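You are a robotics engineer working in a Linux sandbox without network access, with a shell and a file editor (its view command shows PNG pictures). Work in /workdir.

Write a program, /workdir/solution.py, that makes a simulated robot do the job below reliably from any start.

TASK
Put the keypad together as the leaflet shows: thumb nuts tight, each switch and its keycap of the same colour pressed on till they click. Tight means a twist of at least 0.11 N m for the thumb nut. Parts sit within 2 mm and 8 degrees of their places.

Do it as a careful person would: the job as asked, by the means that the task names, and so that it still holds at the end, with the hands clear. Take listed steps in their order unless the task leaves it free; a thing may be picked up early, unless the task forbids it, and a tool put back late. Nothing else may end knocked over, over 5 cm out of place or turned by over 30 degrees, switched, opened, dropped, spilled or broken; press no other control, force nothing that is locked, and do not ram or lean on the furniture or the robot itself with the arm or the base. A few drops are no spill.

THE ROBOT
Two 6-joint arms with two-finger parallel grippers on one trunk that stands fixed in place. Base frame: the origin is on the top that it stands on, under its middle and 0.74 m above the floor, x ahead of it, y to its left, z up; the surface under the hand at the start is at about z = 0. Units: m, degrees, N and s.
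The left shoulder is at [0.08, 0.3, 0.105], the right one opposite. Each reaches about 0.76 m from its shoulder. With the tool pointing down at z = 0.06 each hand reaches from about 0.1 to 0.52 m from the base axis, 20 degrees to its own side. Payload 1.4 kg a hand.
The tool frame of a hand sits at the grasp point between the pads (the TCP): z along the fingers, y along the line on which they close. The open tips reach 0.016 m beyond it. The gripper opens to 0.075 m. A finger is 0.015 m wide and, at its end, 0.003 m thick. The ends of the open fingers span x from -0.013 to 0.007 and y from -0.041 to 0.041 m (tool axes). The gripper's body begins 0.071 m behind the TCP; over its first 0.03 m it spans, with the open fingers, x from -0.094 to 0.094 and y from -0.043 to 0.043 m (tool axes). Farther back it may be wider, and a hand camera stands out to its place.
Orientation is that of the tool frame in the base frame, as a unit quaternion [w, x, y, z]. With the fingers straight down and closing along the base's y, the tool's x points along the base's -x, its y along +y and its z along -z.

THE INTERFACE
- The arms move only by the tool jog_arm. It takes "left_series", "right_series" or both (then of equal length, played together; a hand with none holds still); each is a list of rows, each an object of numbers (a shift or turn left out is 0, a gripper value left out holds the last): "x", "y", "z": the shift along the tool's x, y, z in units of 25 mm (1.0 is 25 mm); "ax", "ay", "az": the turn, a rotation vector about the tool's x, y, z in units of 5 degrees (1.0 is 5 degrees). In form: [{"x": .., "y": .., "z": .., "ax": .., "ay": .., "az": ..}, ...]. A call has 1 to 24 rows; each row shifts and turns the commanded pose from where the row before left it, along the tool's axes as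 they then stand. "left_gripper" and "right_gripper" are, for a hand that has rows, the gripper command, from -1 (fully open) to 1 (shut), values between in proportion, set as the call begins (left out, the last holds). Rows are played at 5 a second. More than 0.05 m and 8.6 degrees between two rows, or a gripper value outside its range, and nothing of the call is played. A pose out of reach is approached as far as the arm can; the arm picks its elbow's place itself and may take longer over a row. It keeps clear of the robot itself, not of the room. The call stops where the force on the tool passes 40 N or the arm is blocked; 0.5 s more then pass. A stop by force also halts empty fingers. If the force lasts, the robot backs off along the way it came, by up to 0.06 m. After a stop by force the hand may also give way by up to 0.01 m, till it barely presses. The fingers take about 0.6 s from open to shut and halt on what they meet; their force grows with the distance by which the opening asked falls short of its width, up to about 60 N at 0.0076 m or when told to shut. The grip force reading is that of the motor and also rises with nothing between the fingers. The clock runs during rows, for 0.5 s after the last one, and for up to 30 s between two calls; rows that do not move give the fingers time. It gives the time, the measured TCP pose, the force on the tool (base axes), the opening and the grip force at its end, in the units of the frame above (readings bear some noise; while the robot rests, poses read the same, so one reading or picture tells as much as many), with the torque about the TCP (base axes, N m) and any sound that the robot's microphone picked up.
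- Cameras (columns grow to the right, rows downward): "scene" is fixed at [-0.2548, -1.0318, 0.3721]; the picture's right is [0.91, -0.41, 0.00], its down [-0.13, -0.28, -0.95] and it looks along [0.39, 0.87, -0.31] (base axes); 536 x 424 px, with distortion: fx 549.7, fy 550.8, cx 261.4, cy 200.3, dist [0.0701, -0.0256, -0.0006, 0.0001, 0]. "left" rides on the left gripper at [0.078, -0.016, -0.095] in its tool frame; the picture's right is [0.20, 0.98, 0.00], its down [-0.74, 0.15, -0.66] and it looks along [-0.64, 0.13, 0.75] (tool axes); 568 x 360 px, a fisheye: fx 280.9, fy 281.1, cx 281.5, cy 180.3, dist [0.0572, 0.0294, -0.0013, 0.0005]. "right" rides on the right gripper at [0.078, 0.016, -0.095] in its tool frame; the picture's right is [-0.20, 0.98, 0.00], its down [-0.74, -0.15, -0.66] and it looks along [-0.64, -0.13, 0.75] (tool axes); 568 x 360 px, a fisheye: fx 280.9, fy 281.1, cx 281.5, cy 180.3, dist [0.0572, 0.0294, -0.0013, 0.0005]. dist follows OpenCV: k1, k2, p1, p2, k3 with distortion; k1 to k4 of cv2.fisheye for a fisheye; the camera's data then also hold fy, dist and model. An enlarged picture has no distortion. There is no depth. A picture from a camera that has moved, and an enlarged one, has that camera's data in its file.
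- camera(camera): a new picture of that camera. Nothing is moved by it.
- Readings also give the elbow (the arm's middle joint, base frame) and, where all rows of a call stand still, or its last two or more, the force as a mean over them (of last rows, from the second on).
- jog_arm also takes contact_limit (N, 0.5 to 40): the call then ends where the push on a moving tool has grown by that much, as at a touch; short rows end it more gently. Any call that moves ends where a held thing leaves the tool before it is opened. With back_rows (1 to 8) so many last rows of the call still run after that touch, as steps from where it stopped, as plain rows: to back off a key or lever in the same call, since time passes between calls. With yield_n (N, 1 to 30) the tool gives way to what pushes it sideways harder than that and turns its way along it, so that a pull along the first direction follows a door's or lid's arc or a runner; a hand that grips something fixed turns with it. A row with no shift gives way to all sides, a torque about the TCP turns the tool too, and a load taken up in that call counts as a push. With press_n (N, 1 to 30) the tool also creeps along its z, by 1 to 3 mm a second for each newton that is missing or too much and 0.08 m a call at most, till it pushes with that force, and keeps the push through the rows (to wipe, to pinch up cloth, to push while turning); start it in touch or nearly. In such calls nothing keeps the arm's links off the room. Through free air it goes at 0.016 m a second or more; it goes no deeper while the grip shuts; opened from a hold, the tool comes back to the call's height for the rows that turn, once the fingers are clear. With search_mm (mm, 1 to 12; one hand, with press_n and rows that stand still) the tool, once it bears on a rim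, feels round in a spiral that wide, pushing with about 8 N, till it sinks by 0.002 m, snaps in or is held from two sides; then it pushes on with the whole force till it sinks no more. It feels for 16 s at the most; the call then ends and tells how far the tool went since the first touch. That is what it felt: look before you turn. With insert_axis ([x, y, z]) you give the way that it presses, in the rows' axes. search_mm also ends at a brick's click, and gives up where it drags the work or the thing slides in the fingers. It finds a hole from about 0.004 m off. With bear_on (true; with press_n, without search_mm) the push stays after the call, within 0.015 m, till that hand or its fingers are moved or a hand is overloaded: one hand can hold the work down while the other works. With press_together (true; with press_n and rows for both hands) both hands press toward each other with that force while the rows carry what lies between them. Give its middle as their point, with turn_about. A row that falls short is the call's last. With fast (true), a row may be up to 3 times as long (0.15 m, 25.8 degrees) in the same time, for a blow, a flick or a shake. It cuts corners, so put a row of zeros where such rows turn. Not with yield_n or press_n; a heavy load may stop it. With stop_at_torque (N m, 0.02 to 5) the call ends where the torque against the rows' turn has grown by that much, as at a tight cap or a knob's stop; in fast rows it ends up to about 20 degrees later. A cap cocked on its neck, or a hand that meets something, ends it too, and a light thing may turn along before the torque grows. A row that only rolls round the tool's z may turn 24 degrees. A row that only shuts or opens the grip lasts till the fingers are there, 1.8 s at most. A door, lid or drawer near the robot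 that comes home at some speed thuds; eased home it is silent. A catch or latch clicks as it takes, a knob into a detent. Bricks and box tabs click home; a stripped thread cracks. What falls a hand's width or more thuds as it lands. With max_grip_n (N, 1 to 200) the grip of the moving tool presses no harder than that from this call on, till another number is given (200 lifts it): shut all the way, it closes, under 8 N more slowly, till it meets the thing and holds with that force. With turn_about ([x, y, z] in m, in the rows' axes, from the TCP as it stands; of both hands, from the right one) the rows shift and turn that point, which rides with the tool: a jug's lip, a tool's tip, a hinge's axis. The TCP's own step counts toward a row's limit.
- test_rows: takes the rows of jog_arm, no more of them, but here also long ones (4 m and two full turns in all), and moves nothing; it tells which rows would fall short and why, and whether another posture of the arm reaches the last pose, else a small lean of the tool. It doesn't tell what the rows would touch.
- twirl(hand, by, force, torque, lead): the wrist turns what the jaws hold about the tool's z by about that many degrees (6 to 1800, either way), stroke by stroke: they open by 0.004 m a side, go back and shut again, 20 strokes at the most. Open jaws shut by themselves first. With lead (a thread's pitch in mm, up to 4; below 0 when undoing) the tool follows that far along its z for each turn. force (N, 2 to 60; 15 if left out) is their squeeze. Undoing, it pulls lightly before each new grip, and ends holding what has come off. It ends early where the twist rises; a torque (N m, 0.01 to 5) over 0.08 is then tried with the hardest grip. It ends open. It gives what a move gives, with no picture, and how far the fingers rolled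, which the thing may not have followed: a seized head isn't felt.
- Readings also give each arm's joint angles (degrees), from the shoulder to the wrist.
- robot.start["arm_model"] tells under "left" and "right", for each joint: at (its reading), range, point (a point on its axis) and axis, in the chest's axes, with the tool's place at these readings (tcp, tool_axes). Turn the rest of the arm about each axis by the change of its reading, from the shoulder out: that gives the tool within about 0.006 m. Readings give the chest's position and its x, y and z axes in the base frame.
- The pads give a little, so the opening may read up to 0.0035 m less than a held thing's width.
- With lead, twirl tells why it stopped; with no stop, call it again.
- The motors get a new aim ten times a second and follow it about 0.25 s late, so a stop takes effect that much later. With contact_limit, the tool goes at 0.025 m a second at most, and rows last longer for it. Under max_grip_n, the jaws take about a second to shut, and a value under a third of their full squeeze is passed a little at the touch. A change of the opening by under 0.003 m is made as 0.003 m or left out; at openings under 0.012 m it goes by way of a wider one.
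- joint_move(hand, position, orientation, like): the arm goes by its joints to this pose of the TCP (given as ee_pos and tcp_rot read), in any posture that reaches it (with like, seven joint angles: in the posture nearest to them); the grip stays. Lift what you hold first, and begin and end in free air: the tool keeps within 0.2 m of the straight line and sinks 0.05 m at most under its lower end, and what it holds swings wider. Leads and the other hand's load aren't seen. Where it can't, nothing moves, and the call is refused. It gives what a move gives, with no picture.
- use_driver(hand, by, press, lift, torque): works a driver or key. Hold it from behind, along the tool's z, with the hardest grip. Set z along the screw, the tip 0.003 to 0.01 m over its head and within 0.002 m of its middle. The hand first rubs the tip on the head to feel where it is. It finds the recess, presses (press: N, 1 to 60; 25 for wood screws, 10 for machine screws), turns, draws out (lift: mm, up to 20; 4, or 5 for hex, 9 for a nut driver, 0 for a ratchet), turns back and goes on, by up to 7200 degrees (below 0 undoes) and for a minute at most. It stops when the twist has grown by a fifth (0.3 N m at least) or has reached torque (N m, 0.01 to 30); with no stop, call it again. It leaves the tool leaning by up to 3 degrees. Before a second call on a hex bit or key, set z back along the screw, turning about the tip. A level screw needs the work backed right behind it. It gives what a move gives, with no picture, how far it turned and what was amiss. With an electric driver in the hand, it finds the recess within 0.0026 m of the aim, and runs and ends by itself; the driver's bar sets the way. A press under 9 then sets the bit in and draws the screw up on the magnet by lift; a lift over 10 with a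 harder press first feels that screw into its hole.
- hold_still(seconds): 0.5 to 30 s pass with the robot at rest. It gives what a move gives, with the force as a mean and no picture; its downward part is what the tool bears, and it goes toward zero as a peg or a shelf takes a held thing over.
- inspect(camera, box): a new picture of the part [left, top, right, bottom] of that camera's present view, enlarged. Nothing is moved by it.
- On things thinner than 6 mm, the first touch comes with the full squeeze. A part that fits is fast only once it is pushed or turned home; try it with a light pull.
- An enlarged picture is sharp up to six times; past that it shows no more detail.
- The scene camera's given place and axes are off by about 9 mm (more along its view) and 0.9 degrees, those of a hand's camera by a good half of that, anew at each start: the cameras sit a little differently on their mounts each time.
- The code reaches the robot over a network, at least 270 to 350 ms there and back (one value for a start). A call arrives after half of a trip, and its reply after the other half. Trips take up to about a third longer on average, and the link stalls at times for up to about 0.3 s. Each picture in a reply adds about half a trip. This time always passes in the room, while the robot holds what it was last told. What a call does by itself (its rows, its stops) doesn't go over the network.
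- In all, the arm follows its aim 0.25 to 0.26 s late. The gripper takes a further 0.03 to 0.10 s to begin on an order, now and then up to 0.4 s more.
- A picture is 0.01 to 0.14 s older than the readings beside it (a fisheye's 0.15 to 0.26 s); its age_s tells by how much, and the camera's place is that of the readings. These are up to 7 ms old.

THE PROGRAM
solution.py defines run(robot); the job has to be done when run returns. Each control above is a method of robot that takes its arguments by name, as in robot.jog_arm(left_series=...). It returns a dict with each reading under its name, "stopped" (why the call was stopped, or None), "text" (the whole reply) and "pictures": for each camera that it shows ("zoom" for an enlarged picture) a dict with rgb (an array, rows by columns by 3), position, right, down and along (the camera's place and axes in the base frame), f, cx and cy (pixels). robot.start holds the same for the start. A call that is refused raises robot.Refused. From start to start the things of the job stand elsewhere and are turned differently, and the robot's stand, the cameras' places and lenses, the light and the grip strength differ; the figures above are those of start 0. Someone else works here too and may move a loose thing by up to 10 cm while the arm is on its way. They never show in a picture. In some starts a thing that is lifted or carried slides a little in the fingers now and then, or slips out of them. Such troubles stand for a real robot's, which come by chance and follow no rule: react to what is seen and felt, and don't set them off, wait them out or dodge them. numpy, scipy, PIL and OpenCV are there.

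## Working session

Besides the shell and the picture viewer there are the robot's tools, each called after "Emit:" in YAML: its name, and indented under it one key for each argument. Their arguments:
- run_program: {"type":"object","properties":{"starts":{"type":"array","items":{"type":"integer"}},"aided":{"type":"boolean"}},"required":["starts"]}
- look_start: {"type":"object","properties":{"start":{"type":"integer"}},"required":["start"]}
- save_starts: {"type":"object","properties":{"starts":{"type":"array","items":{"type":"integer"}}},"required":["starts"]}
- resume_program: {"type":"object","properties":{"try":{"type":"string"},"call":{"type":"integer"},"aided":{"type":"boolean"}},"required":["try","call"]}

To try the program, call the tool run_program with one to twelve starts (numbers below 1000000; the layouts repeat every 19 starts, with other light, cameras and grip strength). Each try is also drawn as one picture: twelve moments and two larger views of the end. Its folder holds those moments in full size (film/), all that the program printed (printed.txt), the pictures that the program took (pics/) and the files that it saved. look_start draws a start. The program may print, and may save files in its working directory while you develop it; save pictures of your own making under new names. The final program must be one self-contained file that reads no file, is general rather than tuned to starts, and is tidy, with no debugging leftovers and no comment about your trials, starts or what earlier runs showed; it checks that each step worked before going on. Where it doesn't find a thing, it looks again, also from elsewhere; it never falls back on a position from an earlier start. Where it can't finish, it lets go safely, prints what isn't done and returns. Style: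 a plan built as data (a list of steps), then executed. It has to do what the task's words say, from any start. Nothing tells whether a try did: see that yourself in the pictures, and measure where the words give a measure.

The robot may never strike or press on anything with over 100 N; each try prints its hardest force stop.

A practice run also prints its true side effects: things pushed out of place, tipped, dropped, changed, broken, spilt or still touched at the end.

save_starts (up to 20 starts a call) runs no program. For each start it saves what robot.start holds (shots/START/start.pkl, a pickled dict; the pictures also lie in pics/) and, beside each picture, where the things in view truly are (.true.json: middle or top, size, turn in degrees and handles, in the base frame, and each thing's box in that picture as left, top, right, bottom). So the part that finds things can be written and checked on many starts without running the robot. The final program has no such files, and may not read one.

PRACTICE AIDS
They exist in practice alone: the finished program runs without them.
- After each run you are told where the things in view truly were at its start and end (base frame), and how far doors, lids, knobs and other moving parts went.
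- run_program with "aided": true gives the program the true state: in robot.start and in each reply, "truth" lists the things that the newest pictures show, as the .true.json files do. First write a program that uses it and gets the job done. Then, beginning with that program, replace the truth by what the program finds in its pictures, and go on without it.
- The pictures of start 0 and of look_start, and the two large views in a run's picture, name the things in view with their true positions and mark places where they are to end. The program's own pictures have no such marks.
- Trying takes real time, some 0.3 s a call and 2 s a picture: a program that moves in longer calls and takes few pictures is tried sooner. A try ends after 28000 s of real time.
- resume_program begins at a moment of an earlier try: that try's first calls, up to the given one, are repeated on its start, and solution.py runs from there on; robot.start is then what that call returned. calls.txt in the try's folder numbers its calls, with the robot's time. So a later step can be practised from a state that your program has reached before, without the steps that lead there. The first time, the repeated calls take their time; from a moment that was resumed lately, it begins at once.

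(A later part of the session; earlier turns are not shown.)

```bash
cd /workdir; sed -n '/STEP 1/,$p' runs/030_start0/log.txt | grep -v ' note(' | cut -c1-150 | head -210
```

```text
=== STEP 1 lay the board call 92 t 111 real 92
92 choose(lay the board [board]) -> [board R g(180,-12,30)]  
92 approach(R board g(180,-12,30))
  97 travel(R <350 17 73 h-90 t12>) -> None  
  98 open(R 0.042) -> None F[-0.2, 1.5, -0.1] w41.7 tw -0.01 
  99 refit board 1.06 n537 d [ 0.6 -0.4  2.   0.5 -0.3 -0.9]
99 pick(R board g(180,-12,30))
  101 settle(R <349 22 50 h-91 t12> 0.0015 2) -> None [-0.3  0.2 -0.2  0.4 -0.   0.2] 
  102 refit board 1.05 n537 d [-0.9 -1.7  0.1  0.2  0.   0.2]
  103 settle(R <347 26 37 h-91 t12> 0.0015 2) -> None [ 0.4  0.1  0.5 -0.1  0.1  0.1] 
  104 refit board 1.05 n537 d [-0.  -0.4 -0.2 -0.2  0.  -0. ]
  108 settle(R <347 27 30 h-91 t12>) -> None [0.4 0.7 1.  0.2 0.1 0. ] 
  109 shut(R 40) -> None F[-0.3, -0.1, 0.0] w29.1 
  110 settle(R <346 27 58 h-91 t12> 0.0056 3) -> None [ 2.3  1.4  4.4 -0.3  0.3  0.1] 
    111 refit board 1.03 n381 d [ 0.5  0.  -1.3 -0.  -0.2 -0.1]
  111 check_grip(R) -> None (array([ 31.5,   0.1,  15.9, 178.6,  -0.1, -19.2]), np.float64(0.87)) 
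111 seat(R <0 0 15 h0 t0>)
  114 travel(R <346 -221 47 h-72 t12>) -> None  
    115 refit case 0.92 n490 d [ 0.1 -1.7  0.9  0.6 -0.4 -1.4]
    115 check_grip(R .) -> None (array([ 31.5,   0.1,  15.9, 178.6,  -0.1, -19.2]), np.float64(0.87)) 
  115 sight(R) -> . 0.92 
  116 line_up(R <0 0 15 h0 t0> 3.5 0.6)
      120 check_grip(R .) -> None (array([ 31.5,   0. ,  15.9, 178.7,  -0.1, -19.2]), np.float64(0.87)) 
    120 sight(R) -> . 0.93 
      123 check_grip(R .) -> None (array([ 31.5,   0. ,  15.9, 178.6,  -0.1, -19.2]), np.float64(0.87)) 
    123 sight(R) -> . 0.92 
    = [0.46 3.44]
  128 lower(R <334 -190 16 h-73 t1> -2.5) -> 3.76 (array([ 0.59, -0.3 ]), 'F[-1.0, -2.1, 1.1] w29.1') 
  129 lower(R <334 -190 16 h-73 t1> -2.5 3.75) -> 3.75 (array([ 0.62, -0.31]), 'F[-0.3, -1.2, 2.0] w29.1') 
131 open(R 0.0411) -> None F[-0.4, -0.3, 0.2] w41.0 tw 0.00 
132 settle(R <343 -220 62 h-73 t12> 0.006 3) -> None [ 1.4  0.5  2.9 -0.3 -0.   0.2] 
    133 refit case 0.95 n600 d [ 1.   0.2  0.   0.   0.1 -0.1]
  133 sight(R board) -> . 0.96 
  133 refit board 1.03 n528 d [-0.2 -0.2  0.2 -0.4 -0.  -0. ]
133 locate_on_case(R board) -> [<-0 -0 15 h-0 t0> .] [-0.2 -0.2  0.2 -0.4 -0.  -0. ] 
=== STEP 2 lay the plate call 133 t 169 real 136
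133 choose(lay the plate [plate]) -> [plate R g(0,0,30)]  
133 approach(R plate g(0,0,30))
  136 travel(R <333 -399 74 h88 t0>) -> None  
  137 open(R 0.046) -> None F[1.0, -0.4, 0.0] w46.1 tw -0.02 
  138 refit plate 1.01 n602 d [ 0.6  4.  -0.1  0.5 -0.1 -0. ]
138 pick(R plate g(0,0,30))
  140 settle(R <336 -400 49 h90 t0> 0.0015 2) -> None [-0.4  0.5  0.4  0.1 -0.   0.1] 
  141 refit plate 0.97 n602 d [-0.7  0.1  0.1  0.8  0.1  0.1]
  142 settle(R <336 -399 36 h90 t0> 0.0015 2) -> None [ 0.7 -0.6 -0.6 -0.2 -0.1 -0.1] 
  143 refit plate 0.95 n601 d [-0.3 -0.2  0.2  0.5  0.1  0. ]
  147 settle(R <336 -399 29 h90 t0>) -> None [ 0.2  0.1  0.5  0.1 -0.   0. ] 
  148 shut(R 40) -> None F[-1.1, 1.4, 0.5] w33.5 
  149 settle(R <336 -399 57 h90 t0> 0.0056 3) -> None [ 0.5 -0.3  1.9  0.4  0.1 -0.1] 
    150 refit plate 0.94 n594 d [-0.2 -0.2 -0.8  0.5  0.2 -0.1]
  150 check_grip(R) -> None (array([ -28.8,    0.5,   15.2,    0.2, -180. ,    2.5]), np.float64(0.79)) 
150 seat(R <0 0 18 h180 t0>)
  154 travel(R <305 -230 60 h-72 t3>) -> None  
    155 refit case 0.95 n614 d [-0.6 -0.   1.1 -0.4 -0.   0. ]
    155 check_grip(R .) -> None (array([ -28.8,    0.4,   15.4,    0.1, -179.9,    2.4]), np.float64(0.79)) 
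  155 sight(R) -> . 0.95 
  156 line_up(R <0 0 18 h180 t0> 14.5 0.6)
      160 refit case 0.90 n276 d [-0.8 -0.6 -2.4 -2.3  0.7 -0. ]
      160 check_grip(R .) -> None (array([ -28.9,    0.3,   15.4,   -0.1, -179.9,    2.2]), np.float64(0.79)) 
    160 sight(R) -> . 0.90 
      163 refit case 0.93 n278 d [ 1.4  0.   0.8  2.4 -0.1 -0.2]
      163 check_grip(R .) -> None (array([ -28.8,    0.3,   15.4,   -0.1, -179.9,    2.1]), np.float64(0.79)) 
    163 sight(R) -> . 0.93 
      166 check_grip(R .) -> None (array([ -28.8,    0.3,   15.4,   -0.1, -179.9,    2. ]), np.float64(0.79)) 
    166 sight(R) -> . 0.92 
    = [ 0.42 14.54]
  178 lower(R <335 -190 18 h108 t1> -2.5) -> 3.74 (array([0.46, 0.28]), 'F[0.1, -0.6, 1.3] w33.5') 
  179 lower(R <335 -190 18 h108 t1> -2.5 3.66) -> 3.66 (array([0.36, 0.19]), 'F[-0.2, 0.2, 2.1] w33.5') 
181 open(R 0.0455) -> None F[-1.1, -0.8, -0.6] w45.6 tw -0.03 
182 settle(R <344 -217 64 h-72 t3> 0.006 3) -> None [ 0.2 -0.7  1.6 -0.2 -0.   0.2] 
    183 refit case 0.95 n416 d [-0.6  0.5 -0.7  0.7 -0.1 -0.3]
  183 sight(R plate) -> . 0.95 
  183 refit plate 1.04 n581 d [-0.9 -0.3  0.2 -0.6 -0.   0.2]
183 locate_on_case(R plate) -> [<1 0 18 h-180 t1> .] [-0.9 -0.3  0.2 -0.6 -0.   0.2] 
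=== STEP 3 tighten the brass nut call 183 t 238 real 218
183 choose(tighten the brass nut [brass nut brass nut]) -> [brass nut R g(0,0,0)]  
183 approach(R brass nut g(0,0,0))
  187 travel(R <402 -429 68 h50 t0>) -> None  
  188 open(R 0.03) -> None F[2.8, -0.7, 0.2] w29.6 tw 0.04 
  189 refit brass nut 0.78 n246 d [-2.3  3.  -0.3  0.9  1.1  0. ]
189 pick(R brass nut g(0,0,0))
  191 settle(R <406 -430 43 h50 t0> 0.0015 2) -> None [ 0.3 -0.7  1.2  0.  -0.1  0. ] 
  192 refit brass nut 0.86 n246 d [-0.1 -0.6 -0.5  0.   0.   0. ]
  193 settle(R <405 -429 29 h50 t0> 0.0015 2) -> None [ 0.3 -0.2 -0.5  0.1 -0.3  0.2] 
  194 refit brass nut 0.80 n246 d [-0.1 -0.4  0.  -0.7  0.  -0. ]
  198 settle(R <405 -429 22 h50 t0>) -> None [ 0.  -0.4  0.7 -0.1 -0.2 -0.1] 
  199 shut(R 30) -> None F[-1.5, 0.0, 0.3] w16.8 
  200 settle(R <405 -429 51 h50 t0> 0.0056 3) -> None [-0.4  0.4  2.4  0.3 -0.1  0. ] 
    201 refit brass nut 0.92 n189 d [ 1.5 -0.  -2.5 -0.   0.3 -0. ]
  201 check_grip(R) -> None (array([ -0.7,   0.2,  21.8,  -0.2, 178.6,  -1. ]), np.float64(0.71)) 
201 seat(R <-86 0 22 h-160 t0>)
  205 travel(R <307 -108 65 h-52 t3>) -> None  
    206 refit case 0.81 n499 d [-0.6 -0.9  0.9 -1.1 -0.4  0.2]
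    206 check_grip(R .) -> None (array([ -0.7,   0.2,  21.9,  -0.2, 178.5,  -1. ]), np.float64(0.71)) 
  206 sight(R) -> . 0.81 
  207 line_up(R <-86 0 22 h-160 t0> 10 0.45)
      209 check_grip(R .) -> None (array([ -0.7,   0.2,  21.9,  -0.2, 178.5,  -0.9]), np.float64(0.71)) 
    209 sight(R) -> . 0.85 
    = [0.38 9.54]
  215 lower(R <307 -107 22 h128 t1> 1.9) -> 4.1 (array([0.27, 4.63]), 'F[-0.8, -0.3, 2.6] w16.8') 
  216 lower(R <307 -107 22 h128 t1> 1.9 4.1) -> 4.1 (array([0.21, 4.64]), 'F[-0.1, 0.5, 3.8] w16.8') 
216 screw_down(R brass nut)
  217 shut(R 200) -> None F[1.1, 0.6, 3.7] w16.7 
  twist 0.08 F[-1.8, 0.6, 1.9] w16.7
  219 open(R 0.03) -> None F[2.3, 2.5, 0.0] w29.6 tw -0.02 
  222 sight(R brass nut) -> . 0.86 
  225 settle(R <305 -106 46 h-52 t1>) -> None [-0.  -0.3 -0.5  0.2  0.1  0.2] 
  226 shut(R 200) -> None F[0.1, -0.7, -0.4] w15.8 
  twist 0.01 F[1.4, 0.6, -0.8] w15.8
  228 open(R 0.03) -> None F[1.1, 0.4, -0.1] w29.8 tw 0.05 
  230 settle(R <305 -106 46 h-52 t1>) -> None [ 0.1  0.2 -0.2  0.2  0.1  0.1] 
  231 shut(R 200) -> None F[1.2, 0.5, -0.3] w16.2 
  twist 0.07 F[2.8, 0.7, 0.5] w16.2
  233 open(R 0.03) -> None F[0.9, 0.3, -0.1] w30.1 tw 0.02 
  235 settle(R <305 -106 46 h-52 t1>) -> None [-0.  -0.3 -0.5 -0.1 -0.2 -0.1] 
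  236 shut(R 200) -> None F[0.3, -0.2, -0.4] w16.7 
  twist 0.04 F[-1.2, -1.4, 0.0] w16.7
  238 open(R 0.03) -> None F[0.4, 0.5, 0.8] w29.8 tw 0.04 
  242 settle(R <305 -106 45 h-52 t1>) -> None [ 0.1  0.4 -0.6 -0.4 -0.2 -0.1] 
  243 shut(R 200) -> None F[-0.5, -0.2, 0.6] w16.7 
  twist 0.05 F[1.9, 1.9, 0.8] w16.7
  245 open(R 0.03) -> None F[0.3, -0.2, -0.1] w29.6 tw 0.00 
  248 sight(R brass nut) -> . 0.86 
  250 settle(R <305 -106 45 h-52 t1>) -> None [-0.1  0.3  0.2  0.1 -0.  -0.3] 
  251 shut(R 200) -> None F[-1.2, -0.8, -0.2] w15.8 
  twist 0.03 F[-1.6, -3.4, -0.3] w15.6
  253 open(R 0.03) -> None F[1.1, -0.1, -0.1] w29.8 tw 0.02 
  255 settle(R <305 -106 44 h-52 t1>) -> None [ 0.2  0.  -0.5  0.2  0.  -0.3] 
  256 shut(R 200) -> None F[-0.6, -0.2, 0.8] w16.2 
  twist 0.07 F[1.9, -0.5, 0.6] w16.0
  258 open(R 0.03) -> None F[0.9, 0.4, 0.7] w29.9 tw 0.02 
  261 settle(R <305 -106 44 h-52 t1>) -> None [ 0.3  0.3 -0.4  0.1  0.1 -0.3] 
  262 shut(R 200) -> None F[0.2, 0.5, -0.8] w16.7 
  twist 0.06 F[2.3, 1.7, -0.3] w16.7
  264 open(R 0.03) -> None F[-0.9, 0.4, -0.5] w29.6 tw 0.06 
  268 settle(R <305 -106 43 h-52 t1>) -> None [-0.  -0.6 -0.6  0.2  0.  -0. ] 
  269 shut(R 200) -> None F[-0.3, 0.4, 0.6] w16.7 
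  twist 0.03 F[-1.2, -0.9, 0.6] w16.7
  271 open(R 0.03) -> None F[-0.5, -0.1, -0.3] w29.8 tw 0.03 
  274 sight(R brass nut) -> . 0.87 
  275 settle(R <305 -106 42 h-52 t1>) -> None [-0.1 -0.  -0.3  0.5 -0.  -0. ] 
  276 shut(R 200) -> None F[-0.6, -0.3, 0.4] w16.2 
  twist 0.08 F[1.5, 1.2, -0.3] w15.6
  278 open(R 0.03) -> None F[0.8, 0.8, -0.6] w29.8 tw 0.03 
  281 settle(R <305 -106 42 h-52 t1>) -> None [-0.4  0.2  0.1  0.1 -0.1 -0.2] 
  282 shut(R 200) -> None F[0.7, 0.0, 0.0] w16.2 
  twist 0.07 F[1.6, 0.6, 0.0] w15.8
  284 open(R 0.03) -> None F[0.2, 0.5, 0.5] w29.8 tw 0.05 
  288 settle(R <305 -106 42 h-52 t1>) -> None [ 0.1  0.3 -0.4 -0.3 -0.   0.1] 
  289 shut(R 200) -> None F[-0.5, -0.9, 0.8] w16.5 
  twist 0.07 F[-0.2, -0.3, 0.0] w16.3
  291 open(R 0.03) -> None F[1.3, -0.3, -0.6] w30.4 tw 0.00 
  295 settle(R <305 -106 41 h-52 t1>) -> None [-1.  -0.8 -1.   0.1 -0.3 -0.5] 
  296 shut(R 200) -> None F[-0.3, -0.1, 0.2] w16.7 
  [297 jog_arm] stopped in row 17 (right hand): the torque grew by the amount asked; the commanded pose is now the measured one ['stopped in row 17 (r
  twist -0.07 F[-2.5, -2.2, -0.8] w16.7
  twist 0.12 F[0.6, 1.5, -0.4] w16.7
  twist 0.15 F[-0.2, -0.1, -0.4] w16.7
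  twist 0.16 F[2.0, 0.6, 1.5] w16.7
  twist 0.11 F[2.2, -0.4, -0.2] w16.7
  twist 0.20 F[1.6, 0.1, 0.9] w16.7
  twist 0.24 F[0.1, -0.2, 1.2] w16.7
  twist 0.31 F[-1.8, -0.5, 0.6] w16.7
  305 open(R 0.03) -> None F[0.9, 1.3, -0.7] w29.6 tw 0.06 
306 open(R 0.0416) -> None F[0.6, 0.6, 0.0] w41.7 tw 0.02 
307 settle(R <308 -108 72 h150 t1> 0.006 3) -> None [ 0.  -0.7  1.4  0.2  0.   0.3] 
    308 refit case 0.90 n703 d [ 0.5 -0.9 -0.3 -0.7  0.4 -1.1]
  308 sight(R brass nut) -> . 0.91 
  308 refit brass nut 1.01 n246 d [ 1.7  0.6  2.6 -0.2 -0.7  0. ]
308 locate_on_case(R brass nut) -> [<-87 -1 25 h-160 t1> .] [ 1.7  0.6  2.6 -0.2 -0.7  0. ] 
PRINT tighten the brass nut: it is tight but not down
310 screw_down(R brass nut)
  314 settle(R <306 -106 41 h-52 t0>) -> None [-0.6  0.4  0.8 -0.1  0.2 -0.1] 
  315 shut(R 200) -> None F[-0.3, -0.7, -0.1] w16.2 
  [316 jog_arm] stopped in row 2 (right hand): the torque grew by the amount asked; the commanded pose is now the measured one ['stopped in row 2 (rig
  twist -0.04 F[1.4, 1.7, 0.6] w15.8
  twist 0.25 F[-1.0, -1.3, 0.7] w15.8
  318 open(R 0.03) -> None F[0.2, -1.0, -0.4] w29.8 tw 0.05 
319 open(R 0.0418) -> None F[-0.2, -0.3, 0.0] w41.8 tw 0.02 
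320 settle(R <306 -107 71 h-56 t1> 0.006 3) -> None [ 0.1  0.6  2.5 -0.4  0.1  0.3] 
    321 refit case 0.81 n425 d [-0.3 -0.2  0.5  0.7 -0.4 -0.3]
  321 sight(R brass nut) -> . 0.82 
  321 refit brass nut 0.96 n248 d [-1.6  0.4  3.6 -0.3  0.6  0. ]
321 locate_on_case(R brass nut) -> [<-84 0 26 h-160 t1> .] [-1.6  0.4  3.6 -0.3  0.6  0. ] 
PRINT tighten the brass nut: it is tight but not down
323 screw_down(R brass nut)
  326 settle(R <306 -105 41 h-52 t1>) -> None [-0.2 -0.3  0.6 -0.1 -0.  -0.2] 
  327 shut(R 200) -> None F[0.6, 0.3, -0.1] w15.8 
  [328 jog_arm] stopped in row 2 (right hand): the torque grew by the amount asked; the commanded pose is now the measured one ['stopped in row 2 (rig
  twist -0.17 F[1.5, 2.8, 0.6] w15.6
  twist 0.21 F[1.6, 0.3, 0.6] w15.6
  twist 0.40 F[-3.6, -4.4, -0.6] w15.6
  331 open(R 0.03) -> None F[-1.4, -1.7, 0.3] w29.8 tw 0.03 
332 open(R 0.0418) -> None F[-1.0, -1.3, -1.0] w41.7 tw 0.04 
333 settle(R <307 -106 70 h-61 t1> 0.006 3) -> None [ 0.2  1.5  2.6 -0.4  0.1  0.2] 
    334 refit case 0.80 n431 d [ 0.  -0.4  0.5 -0.9 -0.2 -0.8]
  334 sight(R brass nut) -> . 0.80 
  334 refit brass nut 0.95 n246 d [-1.4  0.6  3.2 -1.3  0.4  0. ]
334 locate_on_case(R brass nut) -> [<-85 -0 25 h-160 t1> .] [-1.4  0.6  3.2 -1.3  0.4  0. ] 
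PRINT tighten the brass nut: it is tight but not down
336 screw_down(R brass nut)
  339 settle(R <308 -105 41 h-52 t1>) -> None [-0.1 -0.1 -0.6  0.1 -0.1  0.1] 
  340 shut(R 200) -> None F[-0.8, -1.4, 0.8] w16.0 
  [341 jog_arm] stopped in row 2 (right hand): the torque grew by the amount asked; the commanded pose is now the measured one ['stopped in row 2 (rig
  twist -0.18 F[0.1, 1.8, 0.2] w15.8
  twist 0.19 F[-0.7, -0.3, -0.3] w15.8
  twist 0.38 F[0.6, -1.0, -1.9] w15.8
  344 open(R 0.03) -> None F[-0.7, -0.9, 1.2] w29.8 tw 0.03 
345 open(R 0.0418) -> None F[-0.1, 0.1, -0.6] w41.8 tw 0.08 
346 settle(R <307 -105 72 h-62 t1> 0.006 3) -> None [-0.2  0.1  1.7 -0.3  0.2  0.3] 
```

```bash
cd /workdir && wc -l src/*.py && cat src/a_geom.py src/b_shapes.py
```

```text
    98 src/a_geom.py
   190 src/b_shapes.py
   241 src/c_fit.py
    73 src/d_chain.py
   314 src/e_arm.py
   163 src/f_find.py
   242 src/g_room.py
   258 src/h_plan.py
   188 src/i_eyes.py
   256 src/j_hands.py
   166 src/k_job.py
  2189 total
import contextlib
import copy
import functools
import itertools
from dataclasses import dataclass, field

import cv2
import numpy as np
from scipy.spatial import ConvexHull
from scipy.spatial.distance import cdist
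from scipy.spatial.transform import Rotation

MM = 0.001
DEG = np.pi / 180
X, Y, Z = np.eye(3)


# ---------------------------------------------------------------- geometry

def rot(vector):
    """Rotation matrix of a rotation vector."""
    return cv2.Rodrigues(np.asarray(vector, float))[0]


def rotvec(matrix):
    return Rotation.from_matrix(matrix).as_rotvec()


def pose(R=None, p=(0, 0, 0)):
    T = np.eye(4)
    if R is not None:
        T[:3, :3] = R
    T[:3, 3] = p
    return T


def shift(x=0.0, y=0.0, z=0.0):
    return pose(p=(x, y, z))


def turn(axis, degrees):
    return pose(rot(np.asarray(axis, float) * degrees * DEG))


def inv(T):
    return pose(T[:3, :3].T, -T[:3, :3].T @ T[:3, 3])


def apply(T, points):
    return np.asarray(points, float) @ T[:3, :3].T + T[:3, 3]


def unit(v):
    v = np.asarray(v, float)
    return v / np.maximum(np.linalg.norm(v, axis=-1, keepdims=True), 1e-12)


def norm(v):
    return float(np.linalg.norm(v))


def angle(a, b):
    """Angle between two directions, in degrees."""
    return float(np.arccos(np.clip(unit(a) @ unit(b), -1, 1)) / DEG)


def heading(v):
    return float(np.arctan2(v[1], v[0]) / DEG)


def wrap(degrees, period=360.0):
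    return (degrees + period / 2) % period - period / 2


def swing(a, b):
    """The shortest rotation that takes direction a to direction b."""
    axis = np.cross(unit(a), unit(b))
    if norm(axis) < 1e-9:
        axis = np.cross(a, X if abs(unit(a)[0]) < 0.9 else Y)
    return rot(unit(axis) * angle(a, b) * DEG)


def gap(A, B):
    """Distance (m) and angle (degrees) between two poses."""
    return norm(A[:3, 3] - B[:3, 3]), norm(rotvec(A[:3, :3].T @ B[:3, :3])) / DEG


def blend(A, B, share):
    w = rotvec(A[:3, :3].T @ B[:3, :3])
    return pose(A[:3, :3] @ rot(w * share), A[:3, 3] + share * (B[:3, 3] - A[:3, 3]))


def raised(T, dz):
    return shift(z=dz) @ T


def at_height(T, z):
    return raised(T, z - T[2, 3])


# ---------------------------------------------------------------- shapes of the parts

class Shape:
    """Convex solids and painted lines (given in mm), with points sampled along their edges."""

    def __init__(self, step):
        self.step, self.solids, self.rows = step, [], []

    def _sample(self, a, b, n1, n2, out, smooth, cue, weight):
        length = norm(b - a)
        count = max(1, round(length / self.step))
        for share in (np.arange(count) + 0.5) / count:
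            self.rows.append(((a + share * (b - a)) * MM, unit(b - a), n1, n2, out, smooth, cue,
                              weight * min(1.0, length / count / self.step)))

    def solid(self, corners, cue="", weight=1.0, edges=True, opaque=True):
        """A convex body. cue tells what its outline is known by; weight 0 only hides things."""
        corners = np.asarray(corners, float)
        hull = ConvexHull(corners)
        planes = np.unique(hull.equations.round(5), axis=0)
        if opaque:
            self.solids.append((planes[:, :3], -planes[:, 3] * MM, corners[hull.vertices] * MM, cue))
        for i, neighbours in enumerate(hull.neighbors if weight else []):
            for j in neighbours[neighbours > i]:
                n1, n2 = hull.equations[i, :3], hull.equations[j, :3]
                if n1 @ n2 < 0.99995:
                    a, b = corners[np.intersect1d(hull.simplices[i], hull.simplices[j])[:2]]
                    smooth = n1 @ n2 > 0.8 or not edges
                    self._sample(a, b, n1, n2, unit(n1 + n2), smooth, cue, weight)
        return self

    def paint(self, outline, z, cue="", weight=1.0, facing=Z):
        """A closed line in a level face, anticlockwise."""
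        points = np.c_[outline, np.full(len(outline), z)]
        for a, b in zip(points, np.roll(points, -1, 0)):
            self._sample(a, b, facing, facing, unit(np.cross(b - a, Z)), False, cue, weight)
        return self

    def done(self, columns=None):
        (self.points, self.tangents, self.n1, self.n2, self.out, self.smooth, self.cue,
         self.weight) = columns or (np.array(column) for column in zip(*self.rows))
        self.painted = np.all(self.n1 == self.n2, axis=1)
        self.corners = np.vstack([solid[2] for solid in self.solids])
        self.middle = (self.corners.min(0) + self.corners.max(0)) / 2
        return self

    def hull(self, cue=None):
        corners = np.vstack([s[2] for s in self.solids if cue in (None, s[3])])
        return corners[ConvexHull(corners).vertices]

    def hides(self, eye, points):
        """Which of the points lie behind one of the solids, seen from the eye (own frame)."""
        hidden = np.zeros(len(points), bool)
        rays = eye - points
        for normals, offsets, _, _ in self.solids:
            outside = points @ normals.T - offsets + 0.06 * MM
            closing = rays @ normals.T
            with np.errstate(divide="ignore", invalid="ignore"):
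                t = -outside / closing
            enter = np.where(closing < 0, t, 0).max(1).clip(0)
            leave = np.where(closing > 0, t, 1).min(1).clip(None, 1)
            hidden |= (enter < leave) & ~((closing == 0) & (outside > 0)).any(1)
        return hidden


def oblong(length, width, radius=0.0, at=(0, 0), arcs=4):
    """Outline of a rectangle with rounded corners."""
    points = []
    for k, sign in enumerate(((1, 1), (-1, 1), (-1, -1), (1, -1))):
        centre = np.multiply(sign, (length / 2 - radius, width / 2 - radius)) + at
        for a in (k + np.linspace(0, 1, arcs if radius else 1)) * np.pi / 2:
            points.append(centre + radius * np.array([np.cos(a), np.sin(a)]))
    return np.array(points)


def circle(diameter, at=(0, 0), sides=24):
    a = np.arange(sides) * 2 * np.pi / sides
    return np.c_[np.cos(a), np.sin(a)] * diameter / 2 + at


def loft(*levels):
    """Corners of a body given as (height, outline) levels."""
    return np.vstack([np.c_[outline, np.full(len(outline), z)] for z, outline in levels])


def prism(outline, bottom, top):
    return loft((bottom, outline), (top, outline))


def joined(placed):
    """One shape made of several, each given with its pose."""
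    whole, columns = Shape(0), []
    for shape, T in placed:
        R, p = T[:3, :3], T[:3, 3]
        whole.solids += [(n @ R.T, d + n @ R.T @ p, apply(T, corners), cue) for n, d, corners, cue in shape.solids]
        columns.append([apply(T, shape.points), *(v @ R.T for v in (shape.tangents, shape.n1, shape.n2, shape.out)),
                        shape.smooth, shape.cue, shape.weight])
    return whole.done([np.concatenate(column) for column in zip(*columns)])


COLOURS = ("red", "orange", "yellow", "green", "blue", "purple")
HOLES = (np.arange(6) - 2.5) * 19.05
STUDS = (-86.0, 86.0)
FINGER = ((16, -3.7, 7.0, 2.8), (2.3, -16.2, 7.0, 5.3), (-11.3, -25.7, 7.1, 7.6), (-30, -48, 7.3, 15),
          (-43, -94, 7.45, 21), (-62, -94, 7.5, 24))  # along the tool's z: back edge, front edge and thickness


def case_shape():
    """The white stripe is on the -y side."""
    shape = Shape(1.5).solid(prism(oblong(203, 53.15, 5), 0.8, 11.3), weight=0.5)
    shape.solid(prism(oblong(116, 18), 11.3, 15.1), weight=0.5)
    for x in STUDS:
        shape.solid(prism(circle(16, (x, 0)), 11.3, 18), weight=2)
        stud = circle(4.93, (x, 0), 16)
        shape.solid(loft((18, stud), (29, stud), (29.6, circle(3.7, (x, 0), 16))), weight=1.5)
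    for sign in itertools.product((-1, 1), repeat=2):
        shape.solid(prism(oblong(8.8, 3, at=np.multiply(sign, (61.7, 16.5))), 11.3, 16.4), weight=0.5)
        shape.solid(prism(oblong(3, 8.7, at=np.multiply(sign, (64.6, 13.65))), 11.3, 16.4), weight=0.5)
    return shape.paint(oblong(50.2, 4.4, at=(0, -24.2)), 11.4, "light", 2).done()


def board_shape():
    """The white stripe is on the -y side."""
    shape = Shape(1.2).solid(prism(oblong(126.1, 30), 0, 1.6))
    for x in HOLES:
        shape.paint(circle(4.2, (x, 0), 8), 1.6, "dark", 0.7)
        for at in ((x - 4, 3.2), (x + 2.5, 5.25)):
            shape.paint(oblong(3.3, 2.75, at=at), 1.8, "light", 0.7)
    return shape.paint(oblong(50.3, 4.3, at=(0, -13.05)), 1.7, "light", 1.5).done()


def plate_shape():
    outline = oblong(194, 34, 4.2)
    shape = Shape(1.5).solid(prism(outline, 0, 4), weight=0.7, opaque=False)
    for side in (-1, 1):
        end = np.vstack([outline[outline[:, 0] > 0], [(HOLES[-1] + 7.2, y) for y in (-17, 17)]])
        shape.solid(prism(end * side, 0, 4), weight=0)
        shape.solid(prism(oblong(112, 9.8, at=(0, side * 12.1)), 0, 4), weight=0)
        shape.paint(circle(5.8, (side * STUDS[1], 0), 12), 4, "dark", 2)
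    for x in HOLES:
        shape.paint(oblong(14.4, 14.4, at=(x, 0)), 4).paint(oblong(14.4, 14.4, at=(x, 0)), 0)
    for x in (HOLES[1:] + HOLES[:-1]) / 2:
        shape.solid(prism(oblong(4.65, 15, at=(x, 0)), 0, 4), weight=0)
    return shape.done()


def nut_shape():
    """The collar is underneath."""
    shape = Shape(0.6).solid(prism(circle(11, sides=32), 0, 3), "tint")
    rim = circle(18, sides=40)
    shape.solid(loft((3, rim), (11.4, rim), (12, circle(16.8, sides=40))), "tint")
    return shape.paint(circle(5.8), 12).paint(circle(5.6), 0, facing=-Z).done()


def switch_shape():
    def square(side, radius=0.85):
        return oblong(side, side, radius)

    shape = Shape(0.6).solid(loft((0, square(12.8)), (1.15, square(14.1)), (4.5, square(14.1))), "dark", 0.4)
    shape.solid(prism(square(15.6, 0.4), 4.5, 5.7), "tint")
    shape.solid(loft((5.7, square(14.1)), (8, square(13.5)), (11.1, square(11.3))), "tint")
    shape.solid(prism(square(5.35, 0), 11.1, 12.2), "pale")
    for sides in ((4.1, 1.3), (1.3, 4.1)):
        shape.solid(prism(oblong(*sides), 12.2, 16.15), "pale")
    return shape.done()


def keycap_shape():
    body = loft((0, oblong(18, 18, 1.3)), (4.85, oblong(17.75, 17.75, 1.3)), (11.7, oblong(14.15, 14.15, 1.4)))
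    shape = Shape(0.6).solid(body, "tint")
    shape.paint(oblong(4.4, 4.4), 0, "pale", facing=-Z)
    return shape.paint(circle(7.35), 11.7, "pale").paint(circle(4.6)[::-1], 11.7, "pale").done()


@functools.lru_cache(None)
def jaws(opening_mm):
    """The fingers and the gripper's body, in the tool frame."""
    shape = Shape(1.0).solid(prism(oblong(100, 86, at=(-44, 0)), -110, -62), weight=0)
    levels = [(z, np.array([[back, 0], [front, 0], [front + 0.4, thick], [back + 1, thick]]) + (0, opening_mm / 2))
              for z, back, front, thick in FINGER]
    for side, k in itertools.product((1, -1), range(5)):
        shape.solid(loft(*levels[k:k + 2]) * (1, side, 1), "dark", float(k < 3), edges=False)
    return shape.done()


SHAPES = {"case": case_shape(), "board": board_shape(), "plate": plate_shape(), "nut": nut_shape(),
          "switch": switch_shape(), "keycap": keycap_shape()}
LARGE, SMALL = ("case", "board", "plate"), ("nut", "switch", "keycap")
```

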